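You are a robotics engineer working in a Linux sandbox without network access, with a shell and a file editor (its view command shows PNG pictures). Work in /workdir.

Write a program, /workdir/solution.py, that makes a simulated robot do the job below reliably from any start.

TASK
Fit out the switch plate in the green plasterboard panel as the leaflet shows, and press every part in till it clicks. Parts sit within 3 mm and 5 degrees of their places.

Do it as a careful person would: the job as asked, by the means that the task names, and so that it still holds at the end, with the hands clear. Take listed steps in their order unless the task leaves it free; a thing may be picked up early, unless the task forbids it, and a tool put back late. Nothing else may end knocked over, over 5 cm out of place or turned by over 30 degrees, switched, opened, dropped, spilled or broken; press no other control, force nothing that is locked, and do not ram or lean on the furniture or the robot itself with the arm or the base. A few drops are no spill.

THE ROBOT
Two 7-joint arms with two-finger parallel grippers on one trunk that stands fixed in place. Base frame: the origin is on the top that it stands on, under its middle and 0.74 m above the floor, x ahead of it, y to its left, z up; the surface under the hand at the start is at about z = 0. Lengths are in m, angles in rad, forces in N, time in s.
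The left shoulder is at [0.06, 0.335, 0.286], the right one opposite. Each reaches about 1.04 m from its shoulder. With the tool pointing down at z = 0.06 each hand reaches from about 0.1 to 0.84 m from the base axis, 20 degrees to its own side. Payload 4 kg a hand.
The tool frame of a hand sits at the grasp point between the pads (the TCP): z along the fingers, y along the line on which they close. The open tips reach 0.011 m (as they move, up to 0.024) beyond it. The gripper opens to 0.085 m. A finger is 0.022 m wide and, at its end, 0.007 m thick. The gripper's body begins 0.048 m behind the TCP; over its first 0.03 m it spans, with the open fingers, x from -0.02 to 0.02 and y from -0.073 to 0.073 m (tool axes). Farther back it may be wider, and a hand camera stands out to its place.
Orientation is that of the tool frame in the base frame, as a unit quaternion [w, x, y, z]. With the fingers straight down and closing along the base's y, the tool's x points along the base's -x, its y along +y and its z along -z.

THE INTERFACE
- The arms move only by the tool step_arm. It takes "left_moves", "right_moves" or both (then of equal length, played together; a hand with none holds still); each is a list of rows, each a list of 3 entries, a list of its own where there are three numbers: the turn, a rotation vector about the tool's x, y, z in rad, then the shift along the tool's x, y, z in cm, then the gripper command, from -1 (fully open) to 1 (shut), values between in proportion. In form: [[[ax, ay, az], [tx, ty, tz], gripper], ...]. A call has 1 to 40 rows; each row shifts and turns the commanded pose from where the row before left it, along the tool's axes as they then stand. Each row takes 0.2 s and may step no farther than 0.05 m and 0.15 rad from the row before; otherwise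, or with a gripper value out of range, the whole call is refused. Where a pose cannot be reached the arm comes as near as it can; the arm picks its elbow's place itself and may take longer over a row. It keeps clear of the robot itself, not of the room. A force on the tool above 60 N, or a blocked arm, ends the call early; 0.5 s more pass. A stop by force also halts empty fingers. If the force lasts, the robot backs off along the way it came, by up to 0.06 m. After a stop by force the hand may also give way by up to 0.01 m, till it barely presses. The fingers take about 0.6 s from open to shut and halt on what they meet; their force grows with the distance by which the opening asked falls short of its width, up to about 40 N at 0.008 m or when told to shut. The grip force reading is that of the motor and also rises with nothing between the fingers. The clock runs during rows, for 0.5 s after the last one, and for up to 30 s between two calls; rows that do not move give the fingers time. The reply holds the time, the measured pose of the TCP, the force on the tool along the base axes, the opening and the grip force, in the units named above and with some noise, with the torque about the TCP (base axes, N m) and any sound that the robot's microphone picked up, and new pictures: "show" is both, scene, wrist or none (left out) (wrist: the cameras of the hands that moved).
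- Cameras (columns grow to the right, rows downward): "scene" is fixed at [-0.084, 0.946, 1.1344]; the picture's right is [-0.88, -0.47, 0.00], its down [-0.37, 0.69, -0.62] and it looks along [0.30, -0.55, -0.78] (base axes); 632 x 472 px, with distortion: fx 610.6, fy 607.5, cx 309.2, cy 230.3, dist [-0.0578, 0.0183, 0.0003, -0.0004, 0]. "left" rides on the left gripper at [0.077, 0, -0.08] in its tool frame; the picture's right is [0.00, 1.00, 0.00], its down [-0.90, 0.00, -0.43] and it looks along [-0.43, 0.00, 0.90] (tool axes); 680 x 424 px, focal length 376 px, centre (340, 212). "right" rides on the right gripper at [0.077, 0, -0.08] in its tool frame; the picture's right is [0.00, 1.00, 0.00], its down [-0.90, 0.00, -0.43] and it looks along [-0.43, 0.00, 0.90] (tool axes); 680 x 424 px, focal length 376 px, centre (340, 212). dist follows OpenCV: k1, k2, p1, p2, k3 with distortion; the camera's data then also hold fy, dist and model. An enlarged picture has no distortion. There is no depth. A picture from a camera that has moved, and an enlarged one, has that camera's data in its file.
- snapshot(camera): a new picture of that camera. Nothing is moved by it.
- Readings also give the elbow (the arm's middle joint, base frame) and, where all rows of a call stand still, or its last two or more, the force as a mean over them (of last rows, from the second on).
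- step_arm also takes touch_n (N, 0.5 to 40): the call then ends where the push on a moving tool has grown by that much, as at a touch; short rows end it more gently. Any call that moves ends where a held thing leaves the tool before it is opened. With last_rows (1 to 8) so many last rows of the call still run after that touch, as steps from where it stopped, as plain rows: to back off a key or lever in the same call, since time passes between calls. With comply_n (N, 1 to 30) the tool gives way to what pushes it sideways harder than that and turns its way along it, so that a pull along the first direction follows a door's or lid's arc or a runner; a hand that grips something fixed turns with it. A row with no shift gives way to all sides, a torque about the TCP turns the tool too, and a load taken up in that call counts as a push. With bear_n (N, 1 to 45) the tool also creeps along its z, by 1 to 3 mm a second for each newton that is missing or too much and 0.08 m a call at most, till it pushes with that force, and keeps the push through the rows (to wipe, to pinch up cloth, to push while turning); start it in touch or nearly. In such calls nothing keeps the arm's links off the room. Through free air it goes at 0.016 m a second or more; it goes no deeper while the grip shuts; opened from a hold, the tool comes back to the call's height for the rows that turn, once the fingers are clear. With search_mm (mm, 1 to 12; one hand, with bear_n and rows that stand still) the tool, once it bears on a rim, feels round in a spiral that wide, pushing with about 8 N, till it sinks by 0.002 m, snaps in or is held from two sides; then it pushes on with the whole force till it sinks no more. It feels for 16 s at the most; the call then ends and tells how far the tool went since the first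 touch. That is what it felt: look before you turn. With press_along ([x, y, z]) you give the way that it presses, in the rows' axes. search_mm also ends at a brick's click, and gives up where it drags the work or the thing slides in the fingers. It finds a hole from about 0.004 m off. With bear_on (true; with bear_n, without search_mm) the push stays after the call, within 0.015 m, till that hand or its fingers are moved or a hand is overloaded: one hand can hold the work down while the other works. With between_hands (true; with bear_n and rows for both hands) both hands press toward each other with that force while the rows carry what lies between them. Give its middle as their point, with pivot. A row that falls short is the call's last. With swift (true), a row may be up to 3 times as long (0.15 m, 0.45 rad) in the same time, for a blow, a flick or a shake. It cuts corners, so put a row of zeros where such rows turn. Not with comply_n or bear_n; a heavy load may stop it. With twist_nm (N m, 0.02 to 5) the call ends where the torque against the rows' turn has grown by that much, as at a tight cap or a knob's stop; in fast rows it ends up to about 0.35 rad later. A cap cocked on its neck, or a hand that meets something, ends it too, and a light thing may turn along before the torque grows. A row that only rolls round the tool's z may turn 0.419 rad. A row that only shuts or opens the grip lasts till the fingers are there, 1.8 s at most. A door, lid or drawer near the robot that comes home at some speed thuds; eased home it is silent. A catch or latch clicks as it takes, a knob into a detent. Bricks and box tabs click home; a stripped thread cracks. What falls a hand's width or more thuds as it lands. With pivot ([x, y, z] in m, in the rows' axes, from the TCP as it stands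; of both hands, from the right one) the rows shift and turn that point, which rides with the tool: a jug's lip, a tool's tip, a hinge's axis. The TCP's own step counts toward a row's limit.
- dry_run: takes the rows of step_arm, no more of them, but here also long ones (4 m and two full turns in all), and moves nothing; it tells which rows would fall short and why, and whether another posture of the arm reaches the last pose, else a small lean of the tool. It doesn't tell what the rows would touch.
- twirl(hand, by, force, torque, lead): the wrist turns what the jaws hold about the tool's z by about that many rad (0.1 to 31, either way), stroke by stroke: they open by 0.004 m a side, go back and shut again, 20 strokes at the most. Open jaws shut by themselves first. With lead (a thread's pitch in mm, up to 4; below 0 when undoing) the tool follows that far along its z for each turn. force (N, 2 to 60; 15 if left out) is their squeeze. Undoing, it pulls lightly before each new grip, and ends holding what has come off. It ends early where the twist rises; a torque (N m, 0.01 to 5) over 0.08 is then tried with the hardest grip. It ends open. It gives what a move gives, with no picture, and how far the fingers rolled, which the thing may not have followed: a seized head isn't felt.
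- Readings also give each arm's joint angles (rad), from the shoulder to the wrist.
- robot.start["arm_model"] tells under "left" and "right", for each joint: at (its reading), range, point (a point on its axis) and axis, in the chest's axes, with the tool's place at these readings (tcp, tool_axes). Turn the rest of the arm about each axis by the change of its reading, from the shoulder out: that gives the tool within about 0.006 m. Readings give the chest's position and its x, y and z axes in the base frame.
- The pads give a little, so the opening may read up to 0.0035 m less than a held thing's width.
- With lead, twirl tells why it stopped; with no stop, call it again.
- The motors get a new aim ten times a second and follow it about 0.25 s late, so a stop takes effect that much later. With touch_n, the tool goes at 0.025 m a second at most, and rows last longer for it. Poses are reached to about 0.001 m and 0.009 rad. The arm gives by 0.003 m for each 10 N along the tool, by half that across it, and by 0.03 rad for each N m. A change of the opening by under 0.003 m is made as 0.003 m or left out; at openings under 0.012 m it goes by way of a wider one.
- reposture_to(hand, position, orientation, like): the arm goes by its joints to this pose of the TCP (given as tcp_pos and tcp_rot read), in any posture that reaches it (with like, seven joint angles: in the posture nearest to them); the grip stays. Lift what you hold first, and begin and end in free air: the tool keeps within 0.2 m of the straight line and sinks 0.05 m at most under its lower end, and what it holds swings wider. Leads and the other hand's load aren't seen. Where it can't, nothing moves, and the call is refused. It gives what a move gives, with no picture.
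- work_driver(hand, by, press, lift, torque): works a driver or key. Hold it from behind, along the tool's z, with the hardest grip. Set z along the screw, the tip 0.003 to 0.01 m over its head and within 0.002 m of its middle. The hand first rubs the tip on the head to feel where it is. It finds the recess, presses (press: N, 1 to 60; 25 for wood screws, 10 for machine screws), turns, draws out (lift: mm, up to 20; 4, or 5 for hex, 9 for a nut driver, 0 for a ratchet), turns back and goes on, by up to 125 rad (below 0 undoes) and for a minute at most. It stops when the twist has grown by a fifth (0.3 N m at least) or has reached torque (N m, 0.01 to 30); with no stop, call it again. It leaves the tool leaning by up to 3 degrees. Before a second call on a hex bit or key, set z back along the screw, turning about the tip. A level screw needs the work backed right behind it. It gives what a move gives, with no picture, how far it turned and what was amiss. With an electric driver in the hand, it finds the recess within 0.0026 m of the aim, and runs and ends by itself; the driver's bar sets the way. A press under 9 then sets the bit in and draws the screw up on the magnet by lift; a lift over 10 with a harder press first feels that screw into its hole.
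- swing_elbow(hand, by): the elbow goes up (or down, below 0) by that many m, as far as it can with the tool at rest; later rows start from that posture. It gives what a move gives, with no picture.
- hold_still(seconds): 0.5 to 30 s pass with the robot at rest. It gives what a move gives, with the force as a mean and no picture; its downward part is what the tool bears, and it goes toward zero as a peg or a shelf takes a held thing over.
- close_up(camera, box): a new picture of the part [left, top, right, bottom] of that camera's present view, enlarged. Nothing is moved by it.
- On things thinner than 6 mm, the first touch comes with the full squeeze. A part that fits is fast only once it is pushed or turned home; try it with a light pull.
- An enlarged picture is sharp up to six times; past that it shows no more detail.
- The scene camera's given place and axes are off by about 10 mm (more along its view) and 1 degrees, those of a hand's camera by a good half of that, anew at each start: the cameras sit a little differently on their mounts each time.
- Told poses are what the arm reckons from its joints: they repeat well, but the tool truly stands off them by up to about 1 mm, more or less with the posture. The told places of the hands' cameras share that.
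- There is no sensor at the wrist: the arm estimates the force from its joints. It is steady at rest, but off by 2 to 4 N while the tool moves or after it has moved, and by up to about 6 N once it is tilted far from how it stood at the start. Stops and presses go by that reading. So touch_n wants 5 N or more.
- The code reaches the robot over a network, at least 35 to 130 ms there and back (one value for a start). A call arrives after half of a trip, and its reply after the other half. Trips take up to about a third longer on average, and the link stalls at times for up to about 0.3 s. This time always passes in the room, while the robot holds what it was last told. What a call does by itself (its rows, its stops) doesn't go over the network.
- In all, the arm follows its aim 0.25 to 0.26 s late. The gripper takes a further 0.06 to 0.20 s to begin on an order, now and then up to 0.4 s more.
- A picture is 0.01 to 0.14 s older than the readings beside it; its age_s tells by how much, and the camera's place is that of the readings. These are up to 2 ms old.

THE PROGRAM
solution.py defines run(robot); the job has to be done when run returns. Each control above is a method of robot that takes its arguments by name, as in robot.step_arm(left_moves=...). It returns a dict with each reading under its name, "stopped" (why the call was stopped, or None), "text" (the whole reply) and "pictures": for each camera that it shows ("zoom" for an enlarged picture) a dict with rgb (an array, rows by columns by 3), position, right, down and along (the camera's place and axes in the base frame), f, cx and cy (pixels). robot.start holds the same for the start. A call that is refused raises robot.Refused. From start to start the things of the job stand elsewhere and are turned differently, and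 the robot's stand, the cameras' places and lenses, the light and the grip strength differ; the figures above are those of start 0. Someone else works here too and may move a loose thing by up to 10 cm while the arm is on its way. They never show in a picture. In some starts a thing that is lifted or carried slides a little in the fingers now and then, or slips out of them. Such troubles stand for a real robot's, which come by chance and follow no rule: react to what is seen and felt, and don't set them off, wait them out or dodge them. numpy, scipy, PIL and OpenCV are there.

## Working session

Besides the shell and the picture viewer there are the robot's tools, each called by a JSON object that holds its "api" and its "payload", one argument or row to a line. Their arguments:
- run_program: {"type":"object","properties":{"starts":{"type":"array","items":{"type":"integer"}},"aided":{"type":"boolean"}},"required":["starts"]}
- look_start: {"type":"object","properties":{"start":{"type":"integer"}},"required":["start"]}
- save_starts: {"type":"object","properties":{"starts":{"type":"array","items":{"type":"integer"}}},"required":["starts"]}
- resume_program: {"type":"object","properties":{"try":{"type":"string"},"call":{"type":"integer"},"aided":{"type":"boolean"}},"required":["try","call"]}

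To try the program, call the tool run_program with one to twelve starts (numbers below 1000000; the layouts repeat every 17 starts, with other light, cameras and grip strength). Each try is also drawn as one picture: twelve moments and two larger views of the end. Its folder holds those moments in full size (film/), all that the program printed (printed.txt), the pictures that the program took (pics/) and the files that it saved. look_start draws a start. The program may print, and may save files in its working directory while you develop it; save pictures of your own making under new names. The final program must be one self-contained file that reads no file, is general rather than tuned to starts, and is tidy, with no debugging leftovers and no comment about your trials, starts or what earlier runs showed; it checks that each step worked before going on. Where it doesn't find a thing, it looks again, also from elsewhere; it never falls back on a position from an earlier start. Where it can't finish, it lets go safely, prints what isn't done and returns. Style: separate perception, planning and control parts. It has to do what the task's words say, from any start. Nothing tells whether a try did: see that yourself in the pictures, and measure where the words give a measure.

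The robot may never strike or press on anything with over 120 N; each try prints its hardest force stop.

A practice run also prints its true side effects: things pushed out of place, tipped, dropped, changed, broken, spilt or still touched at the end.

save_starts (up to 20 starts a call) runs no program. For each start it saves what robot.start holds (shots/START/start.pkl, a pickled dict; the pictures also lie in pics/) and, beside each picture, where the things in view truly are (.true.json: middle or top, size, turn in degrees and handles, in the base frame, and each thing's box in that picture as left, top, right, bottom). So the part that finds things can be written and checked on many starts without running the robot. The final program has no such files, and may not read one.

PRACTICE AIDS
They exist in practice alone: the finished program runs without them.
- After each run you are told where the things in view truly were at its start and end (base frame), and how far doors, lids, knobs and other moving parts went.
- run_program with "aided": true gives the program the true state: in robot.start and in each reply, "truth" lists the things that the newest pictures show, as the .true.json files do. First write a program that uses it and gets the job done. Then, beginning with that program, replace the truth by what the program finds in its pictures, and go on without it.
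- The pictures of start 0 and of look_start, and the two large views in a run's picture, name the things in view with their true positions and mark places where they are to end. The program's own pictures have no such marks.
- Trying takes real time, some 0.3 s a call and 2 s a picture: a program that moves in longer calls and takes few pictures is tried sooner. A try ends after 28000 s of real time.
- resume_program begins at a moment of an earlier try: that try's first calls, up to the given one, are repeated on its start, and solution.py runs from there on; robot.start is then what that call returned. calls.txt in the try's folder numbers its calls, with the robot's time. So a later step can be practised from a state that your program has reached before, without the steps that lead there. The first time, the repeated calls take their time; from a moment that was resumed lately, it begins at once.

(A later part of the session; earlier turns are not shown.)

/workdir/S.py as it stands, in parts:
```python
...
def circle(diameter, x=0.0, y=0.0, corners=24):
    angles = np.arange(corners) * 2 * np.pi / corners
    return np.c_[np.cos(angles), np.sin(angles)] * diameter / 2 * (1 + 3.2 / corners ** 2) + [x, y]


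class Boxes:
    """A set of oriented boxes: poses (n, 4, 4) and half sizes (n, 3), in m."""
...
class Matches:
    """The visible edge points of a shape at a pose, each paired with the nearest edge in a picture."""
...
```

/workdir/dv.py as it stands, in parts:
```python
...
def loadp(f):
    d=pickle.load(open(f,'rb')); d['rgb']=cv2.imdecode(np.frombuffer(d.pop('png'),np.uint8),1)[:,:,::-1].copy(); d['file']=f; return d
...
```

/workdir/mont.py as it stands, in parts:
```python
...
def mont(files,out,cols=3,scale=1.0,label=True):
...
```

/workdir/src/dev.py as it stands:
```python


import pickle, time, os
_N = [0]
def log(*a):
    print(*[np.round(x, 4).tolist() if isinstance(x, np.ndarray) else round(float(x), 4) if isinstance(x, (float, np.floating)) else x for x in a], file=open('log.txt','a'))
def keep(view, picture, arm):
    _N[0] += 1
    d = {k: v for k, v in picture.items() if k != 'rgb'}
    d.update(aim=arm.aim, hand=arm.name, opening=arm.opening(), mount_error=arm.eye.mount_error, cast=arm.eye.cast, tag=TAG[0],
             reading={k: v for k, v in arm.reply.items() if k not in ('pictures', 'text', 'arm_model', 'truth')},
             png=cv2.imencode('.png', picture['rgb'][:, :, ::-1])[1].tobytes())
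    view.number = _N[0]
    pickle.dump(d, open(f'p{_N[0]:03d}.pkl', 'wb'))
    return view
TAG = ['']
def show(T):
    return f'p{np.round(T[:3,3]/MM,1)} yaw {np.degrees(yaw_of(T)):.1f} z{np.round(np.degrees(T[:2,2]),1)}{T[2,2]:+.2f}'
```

```bash
cd /workdir; cut -c1-200 runs/014_start18/log.txt | head -75 | grep -v '^spot'; grep -h SETBACK runs/014_*/log.txt | cut -c1-120
```

```text
calibrated right [0.0072, -0.0079, -0.0048, 0.0012, -0.0041, -0.0035] [1.0, 0.7, 0.6, 0.5, 0.5, 1.4] p[295.2  18.5  60. ] yaw 13.3 z[0. 0.]+1.00
calibrated left [0.0162, 0.0099, -0.0106, -0.0009, -0.0025, 0.0076] [0.7, 1.3, 0.6, 0.4, 1.4] p[294.6  17.7  60. ] yaw 13.8 z[0. 0.]+1.00
frame support frame 0.5325 p[376.9 430.8  17.6] yaw 15.4 z[ 0.4 -0.5]+1.00
frame front frame 0.6593 p[ 369.2 -382.9   21.4] yaw -0.2 z[-0.  -1.3]+1.00
  reposture left True [0.932, 0.412, -0.562, 1.482, 0.55, 1.618, -2.335]
==== STEP 0 support frame 188.6
measured support frame 57 0.7503 p[378.  431.   19.7] yaw 15.4 z[ 0.1 -0.5]+1.00 (np.float64(0.0023116940164618492), np.float64(0.005731023408570924))
plan left seats 1.5556 p[294.4  17.1  65. ] yaw -166.2 z[0. 0.]+1.00
hover 59 0.8591 [-0.2956, 0.8932, 0.0776] lean 0.4879 w 0.0256 0.005
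  at grasp [-0.2385, 0.0314, 0.1238]
  gripped 0.0256 [1.6, -0.3, 0.0]
held 60 0.8675 turn [0.1, 0.8, -0.1] shift [-0.13, 0.62, 0.02]
plate 61 0.9406 [0.47, 1.16, 0.23] -0.0155
held 62 0.851 turn [-0.0, 0.0, -0.0] shift [0.02, -0.03, -0.01]
plate 63 0.94 [0.01, -0.01, 0.05] -0.0211
  above [0.15, -0.09, 5.85] [1.1, -1.2, 0.5] []
  touch [0.35, -0.16, 0.55] [0.5, -1.7, 1.4] []
  bear 10 [0.52, -0.23, 0.45] [-0.2, -1.5, 8.8] []
  bear 25 [-0.26, -0.57, -0.65] [-1.9, 2.5, 23.9] ['snap']
  bear 42 [-0.05, -1.05, -2.85] [-4.8, 7.1, 40.6] ['snap']
  eased [-0.08, -1.06, -2.85] [1.4, -2.6, 0.0] ['snap']
  press touch 0.23 [0.6, 0.7, 0.5] []
  press 4 0.23 [0.1, 1.6, 5.4] []
  press 15 0.13 [-1.1, 3.8, 15.2] []
  press 28 0.13 [-2.5, 7.0, 29.7] []
  press 42 0.03 [-3.7, 9.5, 41.9] []
  press 4 0.23 [0.4, 1.2, 3.0] []
CHECK support frame 65 0.6878 p[ 0.3 -0.1 -0.2] yaw -0.1 z[ 0. -2.]+1.00
==== STEP 1 socket 327.9
measured socket 67 0.8695 p[226.6 326.2  33.8] yaw -163.3 z[-0.3  0.2]+1.00 (np.float64(0.00035555919894893613), np.float64(0.011149771524400998))
plan right seats 0.8101 p[191.1  -7.   60.6] yaw 13.8 z[0. 0.]+1.00
hover 69 0.8613 [-0.0079, -0.1565, 0.0196] lean 0.3546 w 0.0446 0.005
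  at grasp [0.1125, -0.8746, 0.4233]
  gripped 0.0445 [0.3, -2.4, 0.1]
held 70 0.8275 turn [0.1, 0.2, 0.2] shift [-0.22, 0.04, -0.54]
plate 71 0.894 [0.96, -0.04, -0.48] -0.4303
held 72 0.8232 turn [0.0, 0.0, -0.0] shift [0.02, 0.01, -0.04]
plate 73 0.9008 [0.01, -0.18, -0.01] -0.0065
  above [0.16, 0.21, 36.27] [-0.9, -1.7, -1.0] []
  touch [0.14, 0.52, 1.37] [0.8, -2.5, 1.4] []
  bear 10 [0.38, 0.62, 1.17] [0.4, -4.5, 11.4] []
  bear 25 [0.21, 0.35, -0.03] [-0.1, -7.6, 24.4] ['snap']
  bear 42 [0.19, 0.25, -0.63] [-0.7, -10.8, 40.5] ['snap']
  eased [0.14, 0.22, -0.63] [0.9, -2.4, 0.2] ['snap']
  press touch -0.08 [-1.2, -0.5, 1.6] []
  press 4 -0.18 [-0.7, 1.0, 3.4] []
  press 15 -1.28 [-0.9, -1.6, 11.9] []
  press 28 -0.88 [-0.4, -2.2, 27.1] []
  press 42 -1.18 [-0.7, -3.7, 41.8] []
  press 4 -0.28 [-0.8, -0.2, 4.4] []
SETBACK the part left the fingers [(336.5, [], 0.0848, 'p[299.9 579.7 269.8] yaw 45.6 z[0.2 0.1]-1.00'), (398.4, [], 0.038, 'p[192.5  -6.5 110.7] yaw -166.4 z[ 0.1 -0.2]-1.00')]
frame front frame 0.597 p[ 369.5 -383.1   21.4] yaw -0.3 z[ 0.2 -1.2]+1.00
SETBACK the support frame is no longer where it was [(266.4, [], 0.0356, 'p[400.  502.5  73.6] yaw 106.1 z[-0.  -7.4]-0.
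SETBACK the panel is no longer where it was [(497.3, [], 0.0256, 'p[297.5   3.6  87. ] yaw -105.0 z[-0.3  0.1]-1.00'), (
SETBACK the part left the fingers [(336.5, [], 0.0848, 'p[299.9 579.7 269.8] yaw 45.6 z[0.2 0.1]-1.00'), (398.4, [], 0.0
SETBACK the socket is not to be seen [(502.0, [], 0.0848, 'p[300.  579.7 270. ] yaw 45.8 z[ 0.2 -0.2]-1.00'), (570.2, []
SETBACK the socket is not to be seen [(711.4, [], 0.0848, 'p[300.2 579.8 270. ] yaw 45.9 z[-0.3  0.1]-1.00'), (778.2, []
SETBACK the left hand did not arrive (it fell short) [(889.4, [], 0.0848, 'p[689.  504.8 131.1] yaw -59.8 z[ 31.4 -25.2]
SETBACK the socket is not to be seen [(1001.5, [], 0.0848, 'p[299.9 580.  269.9] yaw 45.8 z[ 0.2 -0.1]-1.00'), (1072.1, 
SETBACK the panel is no longer where it was [(304.0, [], 0.0256, 'p[328.4  90.   85. ] yaw -85.6 z[-0.2 -0.4]-1.00'), (2
SETBACK the part left the fingers [(390.2, [], 0.0383, 'p[437.9 165.6 111.8] yaw -161.4 z[-0.   0.2]-1.00'), (258.0, [],
SETBACK the socket is not to be seen [(496.2, [], 0.0851, 'p[299.7 579.9 269.6] yaw 45.5 z[-0.1 -0.2]-1.00'), (580.9, []
SETBACK the socket is not to be seen [(681.9, [], 0.0851, 'p[299.7 580.3 270. ] yaw 45.7 z[-0.1 -0. ]-1.00'), (770.2, []
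SETBACK the socket is not to be seen [(872.9, [], 0.0851, 'p[299.8 579.6 270. ] yaw 45.7 z[-0.   0.1]-1.00'), (931.8, []
SETBACK the socket is not to be seen [(1033.2, [], 0.0851, 'p[299.7 579.6 270.2] yaw 45.8 z[-0.1  0.2]-1.00'), (1109.3, 
SETBACK the part left the fingers [(384.7, [], 0.0385, 'p[ 273.9 -100.3   98.1] yaw -92.8 z[-0.8  0. ]-1.00'), (260.7, [
SETBACK the socket is not to be seen [(520.3, [], 0.0851, 'p[299.8 580.3 270. ] yaw 45.9 z[0. 0.]-1.00'), (582.4, [], 0.
SETBACK the socket is not to be seen [(712.9, [], 0.0851, 'p[300.1 580.1 270.4] yaw 45.9 z[-0.3  0. ]-1.00'), (771.0, []
SETBACK the socket is not to be seen [(909.9, [], 0.0851, 'p[300.4 580.3 269.5] yaw 45.8 z[-0.3 -0.1]-1.00'), (969.7, []
SETBACK the socket is not to be seen [(1098.8, [], 0.0851, 'p[299.5 579.7 269.7] yaw 45.9 z[-0.1  0.3]-1.00'), (1157.9, 
SETBACK the part left the fingers [(350.8, [], 0.0848, 'p[299.8 580.4 270.3] yaw 45.5 z[ 0.  -0.1]-1.00'), (376.2, [], 0
SETBACK the part left the fingers [(497.0, [], 0.0848, 'p[300.  579.6 269.7] yaw 45.8 z[-0.3  0. ]-1.00'), (635.0, [], 0
SETBACK the socket is not to be seen [(749.9, [], 0.0848, 'p[299.7 580.1 269.4] yaw 45.8 z[ 0.  -0.1]-1.00'), (824.5, []
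SETBACK the socket is not to be seen [(941.3, [], 0.0848, 'p[299.8 580.3 270.1] yaw 46.0 z[-0.1 -0. ]-1.00'), (1004.8, [
SETBACK the socket is not to be seen [(1128.2, [], 0.0848, 'p[300.  580.1 269.8] yaw 45.8 z[ 0.  -0.1]-1.00'), (1206.9, 
```

```bash
cd /workdir && cat >> src/dev.py <<'E'
_es = edge_support
def edge_support(shape, T, views, hiders=Boxes(), **k):
    for v in views:
        if hasattr(v, 'number') and not v.outline_only:
            im = np.clip(v.image[:, :, ::-1], 0, 255).astype(np.uint8).copy(); m = Matches(shape, T, v, 0.5, hiders)
            if m.count:
                for u, w in zip(m.pixels, m.weight): cv2.circle(im, tuple(int(x) for x in u * 16), 16, (0, 255, 0) if w > 0.3 else (255, 0, 255), -1, cv2.LINE_AA, 4)
            cv2.imwrite(f'o{v.number:03d}.jpg', im)
    return _es(shape, T, views, hiders, **k)
E
cat > pv.py <<'E'
import sys,os,glob; from dv import *
# pv.py cols scale run:n,n,... ; overlay if there is one, r-prefix for raw
ims=[]
for a in sys.argv[3:]:
    run,ns=a.split(':'); run=glob.glob(f'/workdir/runs/*{run}')[-1] if not os.path.isdir(run) else run
    for n in ns.split(','):
        raw=n.startswith('r'); n=int(n.lstrip('r')); f=f'{run}/o{n:03d}.jpg'; d=loadp(f'{run}/p{n:03d}.pkl')
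        im=cv2.imread(f) if os.path.exists(f) and not raw else bgr(d)
        cv2.putText(im,f"{run.split('start')[1]}:{n} {d['tag']}",(5,22),0,0.7,(0,255,255),2); ims.append(im)
mont(ims,'/workdir/v/a.jpg',int(sys.argv[1]),float(sys.argv[2]))
E
sed -i "s/run=glob.glob(f'\/workdir\/runs\/\*{run}')\[-1\]/run=sorted(glob.glob(f'\/workdir\/runs\/*start{run}'))[-1]/" pv.py
grep -v '^spot' runs/014_start17/log.txt | cut -c1-170 | tail -22;  grep -v '^spot' runs/014_start19/log.txt | cut -c1-170 | tail -9; grep -h '^spot' runs/014_start18/log.txt | head -14 | cut -c1-150
```

```text
calibrated right [0.01, 0.0019, -0.013, 0.0018, -0.0006, -0.0058] [0.8, 0.9, 1.3, 1.0, 1.8, 1.1] p[298.4   2.1  60. ] yaw 165.3 z[0. 0.]+1.00
calibrated left [0.0067, 0.0, -0.0064, 0.0023, -0.0018, 0.0059] [0.7, 1.0, 0.7, 0.6, 0.7, 0.9] p[297.7   3.6  60. ] yaw 164.8 z[0. 0.]+1.00
frame support frame 0.7457 p[399.9 495.7  20.4] yaw 15.9 z[-0.3  7.6]+0.99
frame front frame 0.5104 p[ 419.1 -333.6   22.8] yaw 0.1 z[0.1 0.9]+1.00
==== STEP 0 support frame 180.9
measured support frame 60 0.8501 p[400.3 495.5  19.3] yaw 15.9 z[0.  7.4]+0.99 (np.float64(0.001136048827085772), np.float64(0.006887126758906899))
plan left seats 0.7899 p[297.5   4.2  65. ] yaw 164.8 z[0. 0.]+1.00
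hover 62 0.1151 [0.0807, 0.0958, 0.014] lean 7.4317 w 0.0256 0.005
SETBACK the support frame is no longer where it was [(266.4, [], 0.0356, 'p[400.  502.5  73.6] yaw 106.1 z[-0.  -7.4]-0.99'), (252.8, [], 0.0853, 'p[ 299.8 -579.9  269.8]
frame support frame 0.7354 p[439.3 564.   12.3] yaw 15.8 z[-0.2 -0. ]+1.00
frame front frame 0.5166 p[ 419.2 -333.7   22.1] yaw 0.2 z[-0.1 -1.1]+1.00
  reposture right True [-0.031, 0.974, -0.157, 0.904, -0.171, 1.18, -1.827]
==== STEP 0 support frame 404.7
measured support frame 113 0.8155 p[439.2 564.4  11.5] yaw 15.7 z[-0.   0.2]+1.00 (np.float64(0.0008096708424342562), np.float64(0.006058686552038442))
plan left seats 0.7861 p[297.3   3.3  65. ] yaw 164.8 z[0. 0.]+1.00
hover 115 0.9681 [0.5438, 0.0754, -0.4315] lean 0.2338 w 0.0256 0.005
  at grasp [-0.0177, 0.0224, 0.3155]
  gripped 0.0256 [-1.8, 0.2, 1.6]
held 116 0.8891 turn [0.3, 0.1, 0.2] shift [0.23, 0.37, 0.81]
plate 117 0.395 [0.0, -1.11, 0.0] -0.3478
SETBACK the panel is no longer where it was [(497.3, [], 0.0256, 'p[297.5   3.6  87. ] yaw -105.0 z[-0.3  0.1]-1.00'), (474.7, [], 0.0853, 'p[ 300.  -580.4  269.9] yaw -4
==== STEP 0 support frame 184.8
measured support frame 66 0.8429 p[404.9 456.6  20.1] yaw 2.1 z[-0. -0.]+1.00 (np.float64(0.0006825890836439318), np.float64(0.007002921095069708))
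plan left seats 1.1134 p[327.8  90.3  65. ] yaw 4.5 z[0. 0.]+1.00
hover 68 0.9355 [0.1631, 0.303, -0.2444] lean 0.0259 w 0.0256 0.005
  at grasp [0.528, 0.226, 1.1952]
  gripped 0.0256 [1.9, 0.6, 0.4]
held 69 0.887 turn [0.3, -0.4, -0.2] shift [-0.42, 0.4, -0.61]
plate 70 0.0 [0.0, 0.0, 0.0] 0.0
SETBACK the panel is no longer where it was [(304.0, [], 0.0256, 'p[328.4  90.   85. ] yaw -85.6 z[-0.2 -0.4]-1.00'), (281.7, [], 0.0852, 'p[ 299.8 -580.   269.9] yaw -45
spot [0.026, 0.6443, 0.014] 23 0 []
spot [0.0858, 0.6928, 0.014] 25 0 []
spot [0.2101, 0.2347, 0.014] 27 0.6155 (150, 'dimmer', 'p[214.4 232.9  33.4] yaw -141.6 z[-0.2 -0.6]+1.00')
spot [0.2159, 0.3227, 0.014] 29 0.8391 (277, 'socket', 'p[226.8 326.   33.6] yaw -162.9 z[-0.6 -0.3]+1.00')
spot [0.3029, 0.2951, 0.014] 31 0.7573 (184, 'data module', 'p[295.1 297.6  19.1] yaw -34.2 z[-51.9  24.1]+0.05')
spot [0.3277, 0.2299, 0.014] 33 0.7323 (153, 'switch', 'p[322.2 225.3  19.2] yaw -125.8 z[-35.9 -44.6]+0.04')
spot [0.3969, 0.307, 0.014] 35 0.7249 (147, 'switch', 'p[390.2 301.2  19. ] yaw -168.9 z[-50.6 -26.8]+0.04')
spot [0.5498, 0.2737, 0.014] 37 0.7502 (188, 'aerial module', 'p[546.6 271.1  15.3] yaw 15.2 z[ 27.5 -50.2]-0.05')
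spot [0.2104, -0.2006, 0.014] 39 0.7896 (111, 'rocker', 'p[ 211.2 -204.1    5.8] yaw 165.3 z[-31.9   9.2]+0.82')
spot [0.2362, -0.2908, 0.014] 41 0.7831 (105, 'rocker', 'p[ 235.8 -293.2    8.6] yaw 44.0 z[1.5 1.6]+1.00')
spot [0.323, -0.294, 0.014] 43 0.9161 (200, 'square-hole cover', 'p[ 335.2 -295.1    7.5] yaw -90.2 z[-0.6 -1. ]+1.00')
spot [0.3349, -0.2334, 0.014] 45 0.8792 (163, 'round-hole cover', 'p[ 334.8 -235.1    8. ] yaw -90.2 z[-0.2 -1.5]+1.00')
spot [0.3529, -0.2939, 0.014] 47 0 []
spot [0.3941, -0.2907, 0.014] 49 0.6828 (45, 'knob', 'p[ 394.4 -289.4    7.6] yaw -8.7 z[-0.8  0.4]+1.00')
```

```bash
cd /workdir && python3 pv.py 3 0.9 19:69,70 17:117 18:61,70,73,74,64,65
```

```text
(no output)
```

View /workdir/v/a.jpg

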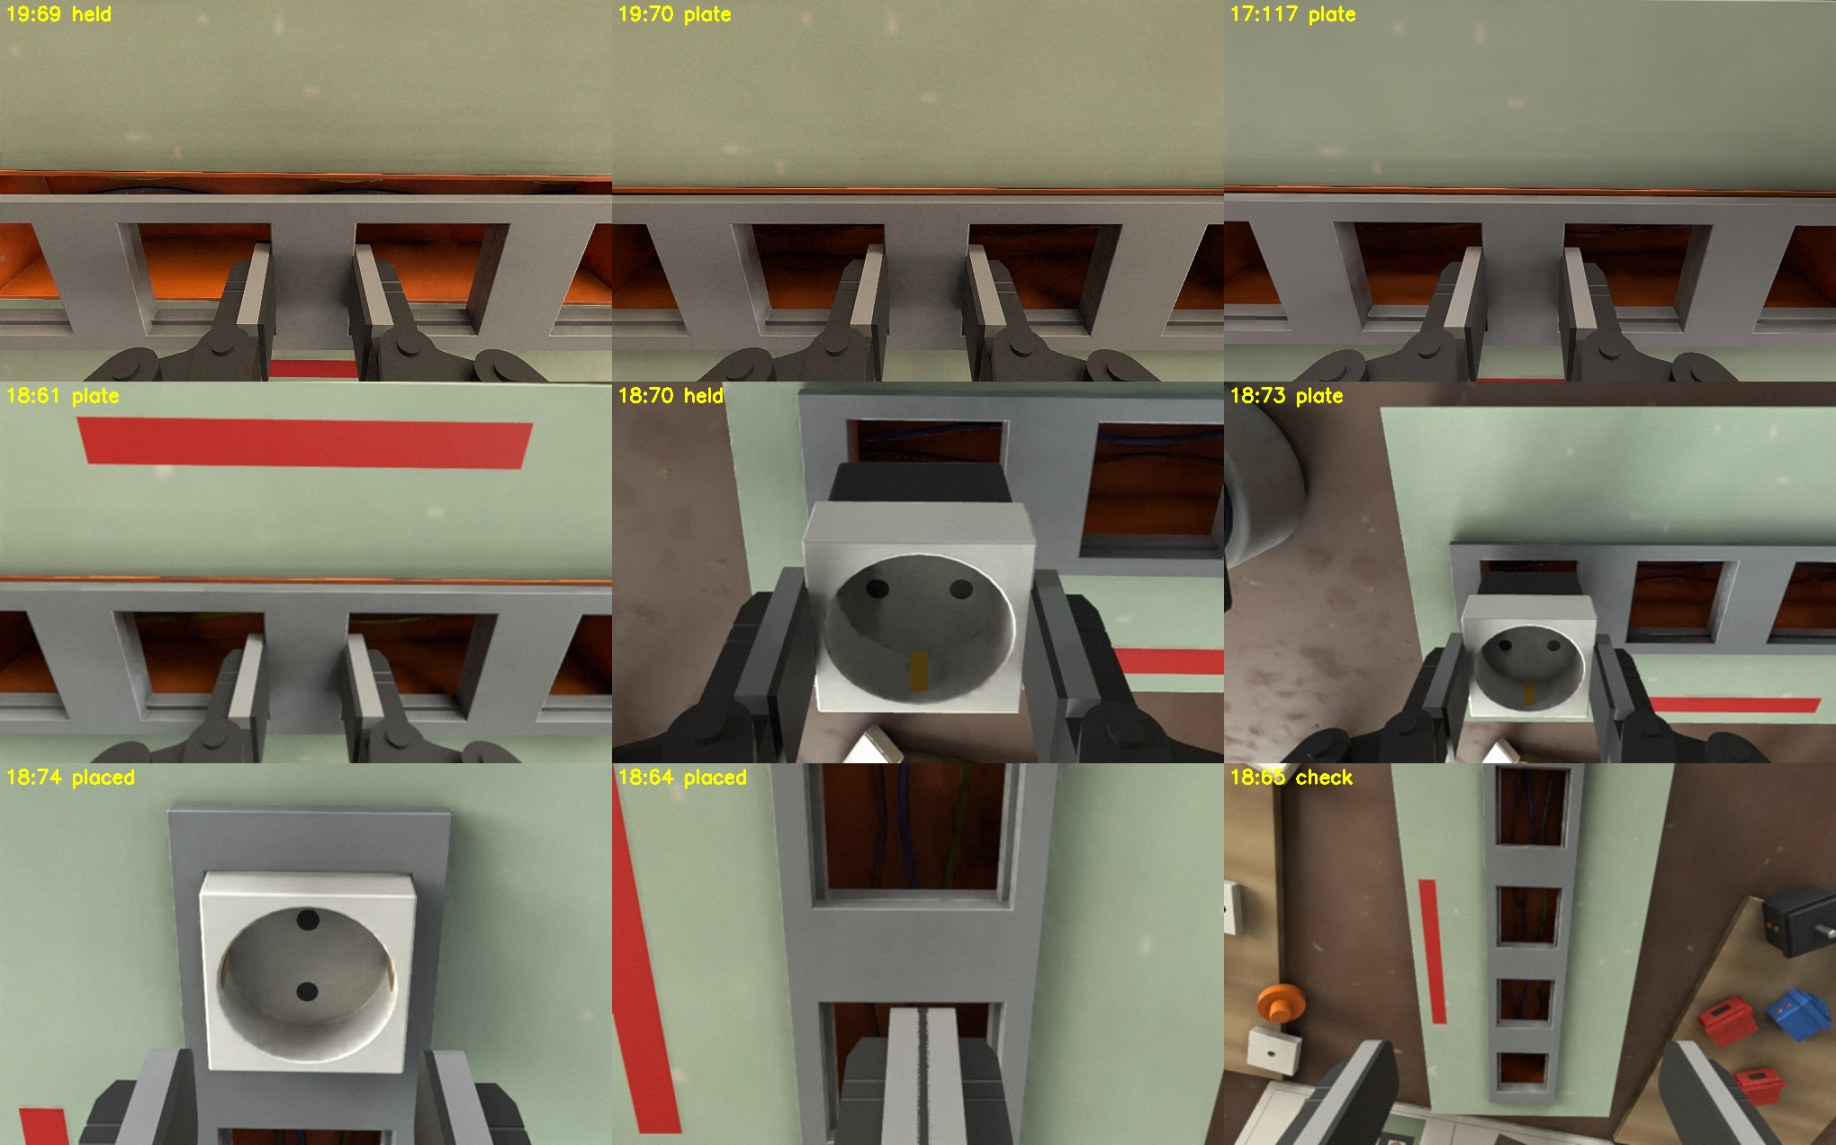

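```bash
cd /workdir && ls && wc -l src/*.py && cat src/a_geometry.py src/b_shapes.py
```

```text
S.py
__pycache__
big.pk
build.py
cal.pk
delta3.pkl
dv.py
exp.py
lib0.py
lib1.py
m1.py
m2.py
m3.py
mont.py
parts.pk
pics
pv.py
runs
shots
solution.py
src
start0
v
vis.py
  104 src/a_geometry.py
  258 src/b_shapes.py
  195 src/c1_edges.py
   99 src/c2_colours.py
  182 src/c3_search.py
  161 src/d1_kinematics.py
  264 src/d2_grasps.py
   27 src/dev.py
  126 src/e_control.py
  339 src/f_job.py
 1755 total
"""Fit out the switch plate in the plasterboard panel, in the order of the leaflet.

The file has five parts: geometry, the shapes of the parts, perception, planning and control.
Poses are 4 x 4 matrices in the base frame; lengths are in m unless a table says mm.
"""
import copy
import functools
import itertools

import cv2
import numpy as np
from scipy.optimize import least_squares
from scipy.spatial.transform import Rotation

# ======================================================================================
# Geometry
# ======================================================================================

MM = 1e-3
UP = np.array([0.0, 0.0, 1.0])


def unit(v):
    return v / np.maximum(np.linalg.norm(v, axis=-1, keepdims=True), 1e-12)


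def dot(a, b):
    return (a * b).sum(-1)


def wrap(angle):
    return (angle + np.pi) % (2 * np.pi) - np.pi


def rot(vector):
    return Rotation.from_rotvec(vector).as_matrix()


def rotvec(matrix):
    return Rotation.from_matrix(matrix).as_rotvec()


def pose(R=np.eye(3), p=(0.0, 0.0, 0.0)):
    R, p = np.asarray(R), np.asarray(p)
    T = np.zeros(np.broadcast_shapes(R.shape[:-2], p.shape[:-1]) + (4, 4))
    T[..., :3, :3], T[..., :3, 3], T[..., 3, 3] = R, p, 1.0
    return T


def shift(x=0.0, y=0.0, z=0.0):
    return pose(p=np.stack(np.broadcast_arrays(x, y, z), -1))


def turn(axis, angle):
    angle = np.asarray(angle, float)
    vectors = angle.reshape(-1, 1) * np.eye(3)["xyz".index(axis)]
    return pose(rot(vectors).reshape(angle.shape + (3, 3)))


def inv(T):
    R = np.swapaxes(T[..., :3, :3], -1, -2)
    return pose(R, -(R @ T[..., :3, 3:])[..., 0])


def apply(T, points):
    """Points (n, 3) or one point carried by one pose or by a stack of poses."""
    points = np.asarray(points, float)
    moved = np.atleast_2d(points) @ np.swapaxes(T[..., :3, :3], -1, -2) + T[..., None, :3, 3]
    return moved[..., 0, :] if points.ndim == 1 else moved


def nudge(T, step):
    """The pose after a small turn and shift (six numbers) in its own axes."""
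    return T @ pose(rot(step[:3]), step[3:6])


def raised(T, height):
    return shift(z=height) @ T


def yaw_of(T):
    return np.arctan2(T[..., 1, 0], T[..., 0, 0])


def tilt_of(T):
    return np.arccos(np.clip(T[..., 2, 2], -1, 1))


def levelled(T):
    return shift(*T[:3, 3]) @ turn("z", yaw_of(T))


def apart(A, B):
    """Distance and angle between two poses."""
    cosine = ((A[..., :3, :3] * B[..., :3, :3]).sum((-1, -2)) - 1) / 2
    return np.linalg.norm(A[..., :3, 3] - B[..., :3, 3], axis=-1), np.arccos(np.clip(cosine, -1, 1))


def grid(*axes):
    """Every combination of the values, as one flat array for each axis."""
    return [a.ravel() for a in np.meshgrid(*axes, indexing="ij")]


FINGERS_DOWN = turn("x", np.pi)


# ======================================================================================
# Shapes (all sizes here in mm)
# ======================================================================================

OUTLINE, MARK = 0, 1    # kinds of edge: MARK edges tell look-alike parts and poses apart


def rectangle(width, length, x=0.0, y=0.0):
    return np.array([[-width, -length], [width, -length], [width, length], [-width, length]]) / 2 + [x, y]


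def circle(diameter, x=0.0, y=0.0, corners=24):
    angles = np.arange(corners) * 2 * np.pi / corners
    return np.c_[np.cos(angles), np.sin(angles)] * diameter / 2 * (1 + 3.2 / corners ** 2) + [x, y]


class Boxes:
    """A set of oriented boxes: poses (n, 4, 4) and half sizes (n, 3), in m."""

    def __init__(self, poses=np.zeros((0, 4, 4)), halves=np.zeros((0, 3))):
        self.poses, self.halves = poses, halves

    @classmethod
    def spanning(cls, *spans):
        """Boxes given as (x0, x1, y0, y1, z0, z1) in mm."""
        spans = np.array(spans, float).reshape(-1, 3, 2) * MM
        return cls(pose(p=spans.mean(2)), np.abs(spans[..., 1] - spans[..., 0]) / 2)

    def at(self, T):
        return Boxes(T @ self.poses, self.halves)

    def __add__(self, other):
        return Boxes(np.concatenate([self.poses, other.poses]), np.concatenate([self.halves, other.halves]))

    def corners(self):
        signs = np.array(list(itertools.product((-1, 1), repeat=3)))
        return apply(self.poses, signs * self.halves[:, None])


class Shape:
    """A rigid thing: convex solids that hide, boxes that collide, and points along its edges."""

    def __init__(self, spacing=1.5):
        self.spacing = spacing
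        self.solids, self.tips, self.tip_faces = [], np.zeros((0, 3)), np.zeros((0, 3, 3))
        self.boxes = Boxes()
        self.well = (0.0, 0.0)      # radius and top of a round recess that can be looked into
        self._samples = []

    def solid(self, outline, z0, z1):
        along = unit(np.roll(outline, -1, 0) - outline)
        sides = np.c_[along[:, 1], -along[:, 0], np.zeros(len(along))]
        offsets = np.r_[dot(sides[:, :2], outline), z1, -z0]
        corners = np.vstack([np.c_[outline, np.full(len(outline), z)] for z in (z0, z1)])
        self.solids.append((np.vstack([sides, UP, -UP]), offsets * MM, corners * MM))
        every = 1 + len(outline) // 16
        for z, face in ((z0, -UP), (z1, UP)):
            faces = np.stack([np.roll(sides, 1, 0), sides, np.broadcast_to(face, sides.shape)], 1)
            self.tips = np.vstack([self.tips, np.c_[outline, np.full(len(outline), z)][::every] * MM])
            self.tip_faces = np.vstack([self.tip_faces, faces[::every]])
        low, high = outline.min(0), outline.max(0)
        self.boxes += Boxes.spanning(low[0], high[0], low[1], high[1], z0, z1)
        return self

    def edge(self, a, b, face1, face2, fillet=0.0, trim=0.8, limb=False, tag=OUTLINE):
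        """A straight edge between two faces; a limb edge shows only where it is on the outline."""
        length = np.linalg.norm(b - a)
        trim = min(trim, length / 2)
        count = max(1, int((length - 2 * trim) / self.spacing))
        along = (b - a) / length
        for k in range(count):
            point = a + along * (trim + (length - 2 * trim) * (k + 0.5) / count)
            self._samples.append(np.r_[point * MM, along, face1, face2, fillet * MM, limb, tag])

    def rim(self, outline, z, facing=1, wall=1, fillet=0.0, tag=OUTLINE):
        """A level ring of edges. wall: 1 round a solid, -1 round a hole, 0 for a printed line."""
        top = UP * facing
        for a, b in zip(outline, np.roll(outline, -1, 0)):
            along = unit(b - a)
            side = np.array([along[1], -along[0], 0.0]) * wall if wall else top
            self.edge(np.r_[a, z], np.r_[b, z], top, side, fillet, 0.8 * (len(outline) == 4), tag=tag)
        return self

    def prism(self, outline, z0, z1, fillet=0.4, tag=OUTLINE):
        self.solid(outline, z0, z1).rim(outline, z1, 1, 1, fillet, tag).rim(outline, z0, -1, 1, fillet, tag)
        sides, curved = self.solids[-1][0][:-2], len(outline) > 4
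        for k, corner in enumerate(outline):
            self.edge(np.r_[corner, z0], np.r_[corner, z1], sides[k - 1], sides[k],
                      0.0 if curved else fillet, limb=curved, tag=tag)
        return self

    def end_marks(self, outline, y):
        """A line printed on both end faces; the outline is given in x and z."""
        for sign in (-1, 1):
            face = np.array([0.0, sign, 0.0])
            for a, b in zip(outline, np.roll(outline, -1, 0)):
                self.edge(np.array([a[0], sign * y, a[1]]), np.array([b[0], sign * y, b[1]]),
                          face, face, trim=0.0, tag=MARK)
        return self

    def add(self, other, offset):
        """Take in the solids and edges of another shape, shifted by an offset in m."""
        self.solids += [(normals, offsets + normals @ offset, corners + offset) for normals, offsets, corners in other.solids]
        self.boxes += other.boxes.at(shift(*offset))
        self._samples += [np.r_[sample[:3] + offset, sample[3:]] for sample in other._samples]
        return self

    def finished(self):
        table = np.array(self._samples)
        self.points, self.tangents, self.face1, self.face2 = (table[:, k:k + 3] for k in (0, 3, 6, 9))
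        self.fillets, self.limbs, self.tags = table[:, 12], table[:, 13] > 0, table[:, 14]
        self.corners = np.vstack([corners for _, _, corners in self.solids])
        self.middle = (self.corners.min(0) + self.corners.max(0)) / 2
        self.radius = np.linalg.norm(self.corners - self.middle, axis=1).max()
        self.round = all(len(offsets) > 6 for _, offsets, _ in self.solids)
        return self


PANEL_TOP = 60 * MM
BOARD_TOP = 9 * MM
WINDOWS = (-106.5, -35.5, 35.5, 106.5)      # along the panel, which has its red stripe at -y
HALF_WINDOW = 11.3


def panel_shape():
    shape = Shape(4).solid(rectangle(330, 170), -60, 0)
    shape.rim(rectangle(330, 170), 0, fillet=0.3)
    return shape.rim(rectangle(119.6, 11.7, 0, -70), 0, wall=0, tag=MARK).finished()


def board_shape():
    return Shape(6).solid(rectangle(320, 240), -9, 0).rim(rectangle(320, 240), 0, fillet=0.5).finished()


def leaflet_shape():
    """The strip behind the leaflet's foot, which lies along y; its boxes are those of the leaning sheet."""
    shape = Shape(6).solid(rectangle(60, 420, 30), 0, 1).rim(rectangle(60, 420, 30), 0).finished()
    shape.boxes = Boxes.spanning(-2, 120, -214, 214, 0, 290).at(turn("y", 0.35))
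    return shape


def frame_shape(length, width, thickness, window, depth):
    """A plate with four windows; z = 0 is its top."""
    shape = Shape(3)
    outline, rail = rectangle(length, width), (width - window) / 2
    shape.rim(outline, 0, 1, 1, 0.3).rim(outline, -thickness, -1, 1, 0.3)
    for sign in (-1, 1):
        shape.solid(rectangle(length, rail, 0, sign * (width - rail) / 2), -thickness, 0)
    limits = [-length / 2] + [x + sign * window / 2 for x in WINDOWS for sign in (-1, 1)] + [length / 2]
    for x0, x1 in zip(limits[::2], limits[1::2]):
        shape.solid(rectangle(x1 - x0, window, (x0 + x1) / 2), -thickness, 0)
    for x in WINDOWS:
        shape.rim(rectangle(window, window, x), 0, wall=-1)
    shape.finished()
    shape.corners = np.vstack([shape.corners, np.c_[rectangle(264, 54), [-depth] * 4] * MM])
    return shape


def module_body(width):
    """The part of a module below its flange; z = 0 is the underside of the flange."""
    shape = Shape().prism(rectangle(width - 3.4, 40), -25, 0, 0.8)
    for z in (-8.0, -17.0):
        shape.end_marks(circle(4.7, 0, z, 10), 20.2)
    return shape


def module_shape(width):
    return module_body(width).prism(rectangle(width, 44.6), 0, 7, 0.3).prism(rectangle(width - 6, 38.6), 7, 11, 0.7)


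def cover_shape(width, height=9.0):
    shape = Shape().prism(rectangle(width, 44.6), 0, height)
    return shape.rim(rectangle(width - 5, 39.6), 0, -1, -1, tag=MARK)


def socket_shape():
    shape = module_body(44.6).prism(rectangle(44.6, 44.6), 0, 16).rim(circle(38.4, corners=40), 16, wall=-1)
    shape.well = (19.2 * MM, 16 * MM)
    for x in (-9.5, 9.5):
        shape.rim(circle(5.3, x, corners=10), 1, wall=0, tag=MARK)
    return shape.finished()


SHAPES = {
    "panel": panel_shape(),
    "board": board_shape(),
    "leaflet": leaflet_shape(),
    "support frame": frame_shape(286, 60, 5, 45.4, 11),
    "front frame": frame_shape(296, 80, 13, 46.4, 13),
    "socket": socket_shape(),
    "switch": module_shape(22).rim(rectangle(8, 18), 11, wall=0).finished(),
    "aerial module": module_shape(22).prism(circle(9.6), 11, 17.5, 0).finished(),
    "data module": module_shape(22).prism(rectangle(13.4, 16), 11, 16, 0.2).finished(),
    "dimmer": module_shape(44.6).prism(circle(6, corners=12), 11, 25, 0.5).finished(),
    "rocker": cover_shape(22, 8.5).solid(rectangle(20.2, 43), 8.5, 9.7).rim(rectangle(20.2, 43), 9.7).finished(),
    "round-hole cover": cover_shape(22).rim(circle(10.8), 9, wall=-1, tag=MARK).finished(),
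    "square-hole cover": cover_shape(22).rim(rectangle(14.5, 17.2), 9, wall=-1, tag=MARK).finished(),
    "dimmer cover": cover_shape(44.6).rim(circle(8, corners=16), 9, wall=-1).finished(),
    "knob": Shape().prism(circle(30.2, corners=48), 0, 15.3, 0.7).rim(circle(6.5, corners=12), 0, -1, -1, tag=MARK).finished(),
    "dust stopper": Shape().prism(circle(36.8, corners=48), 0, 11, 0).prism(circle(15.8), 11, 27, 2.2).finished(),
}

FRAMES = ("support frame", "front frame")
SMALL_PARTS = tuple(SHAPES)[5:]

# The leaflet's steps: each part with its seat, along the panel and above the panel's top.
STEPS = [(kind, np.array([x, 0, z]) * MM) for kind, x, z in (
    ("support frame", 0, 5),
    ("socket", WINDOWS[0], 0.3), ("switch", WINDOWS[1] - HALF_WINDOW, 0.3), ("switch", WINDOWS[1] + HALF_WINDOW, 0.3),
    ("aerial module", WINDOWS[2] - HALF_WINDOW, 0.3), ("data module", WINDOWS[2] + HALF_WINDOW, 0.3),
    ("dimmer", WINDOWS[3], 0.3),
    ("rocker", WINDOWS[1] - HALF_WINDOW, 7.3), ("rocker", WINDOWS[1] + HALF_WINDOW, 7.3),
    ("round-hole cover", WINDOWS[2] - HALF_WINDOW, 7.3), ("square-hole cover", WINDOWS[2] + HALF_WINDOW, 7.3),
    ("dimmer cover", WINDOWS[3], 7.3),
    ("front frame", 0, 13),
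    ("dust stopper", WINDOWS[0], 1.3), ("knob", WINDOWS[3], 16.8))]
SUNK_MODULES = ("switch", "aerial module", "data module", "dimmer")     # too deep in the frame to be held there


@functools.cache
def plate_shape(steps_done):
    """The panel with the parts of the first steps on it."""
    shape = Shape(3).add(SHAPES["panel"], np.zeros(3))
    for kind, seat in STEPS[:steps_done]:
        shape.add(SHAPES[kind], seat)
    return shape.finished()


# The gripper: how far the finger tips reach beyond the TCP at each opening.
OPENINGS = np.array([0, 8.8, 17.2, 25.2, 34.4, 42.4, 51.2, 59.2, 68.4, 76.4, 85.2]) * MM
TIP_REACH = np.array([23.8, 24.3, 24.2, 23.9, 23.2, 22.3, 20.8, 19.1, 16.8, 14.2, 10.8]) * MM
FULL_OPENING = OPENINGS[-1]
FINGER_WIDTH = 22 * MM
_LOOK = unit(np.array([-0.43, 0.0, 0.9028]))
CAMERA_MOUNT = pose(np.c_[[0, 1, 0], [-_LOOK[2], 0, _LOOK[0]], _LOOK], [0.077, 0, -0.08])
HAND_BODY = Boxes.spanning((-20, 20, -73, 73, -78, -45), (-40, 40, -45, 45, -145, -75),
                           (-48, 48, -48, 48, -360, -145), (20, 105, -40, 40, -130, -68))


def tip_reach(opening):
    return float(np.interp(opening, OPENINGS, TIP_REACH))


def finger_boxes(inner, outer=None, grow=0.0):
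    """The room, in the tool frame, that the fingers sweep between two openings."""
    outer = inner if outer is None else outer
    a, b, tip = inner / 2 / MM - grow, outer / 2 / MM + grow, tip_reach(inner) / MM + grow
    spans = []
    for sign in (-1, 1):
        for half, thick, z0, z1 in ((11, 7.5, -40, 0), (11, 15.5, -42, -7), (14, 35, -65, -36)):
            spans.append((-half - grow, half + grow, sign * a, sign * (b + thick), tip + z0, tip + z1))
    return Boxes.spanning(*spans)


def hand_boxes(inner, outer=None):
    return finger_boxes(inner, outer) + HAND_BODY
```

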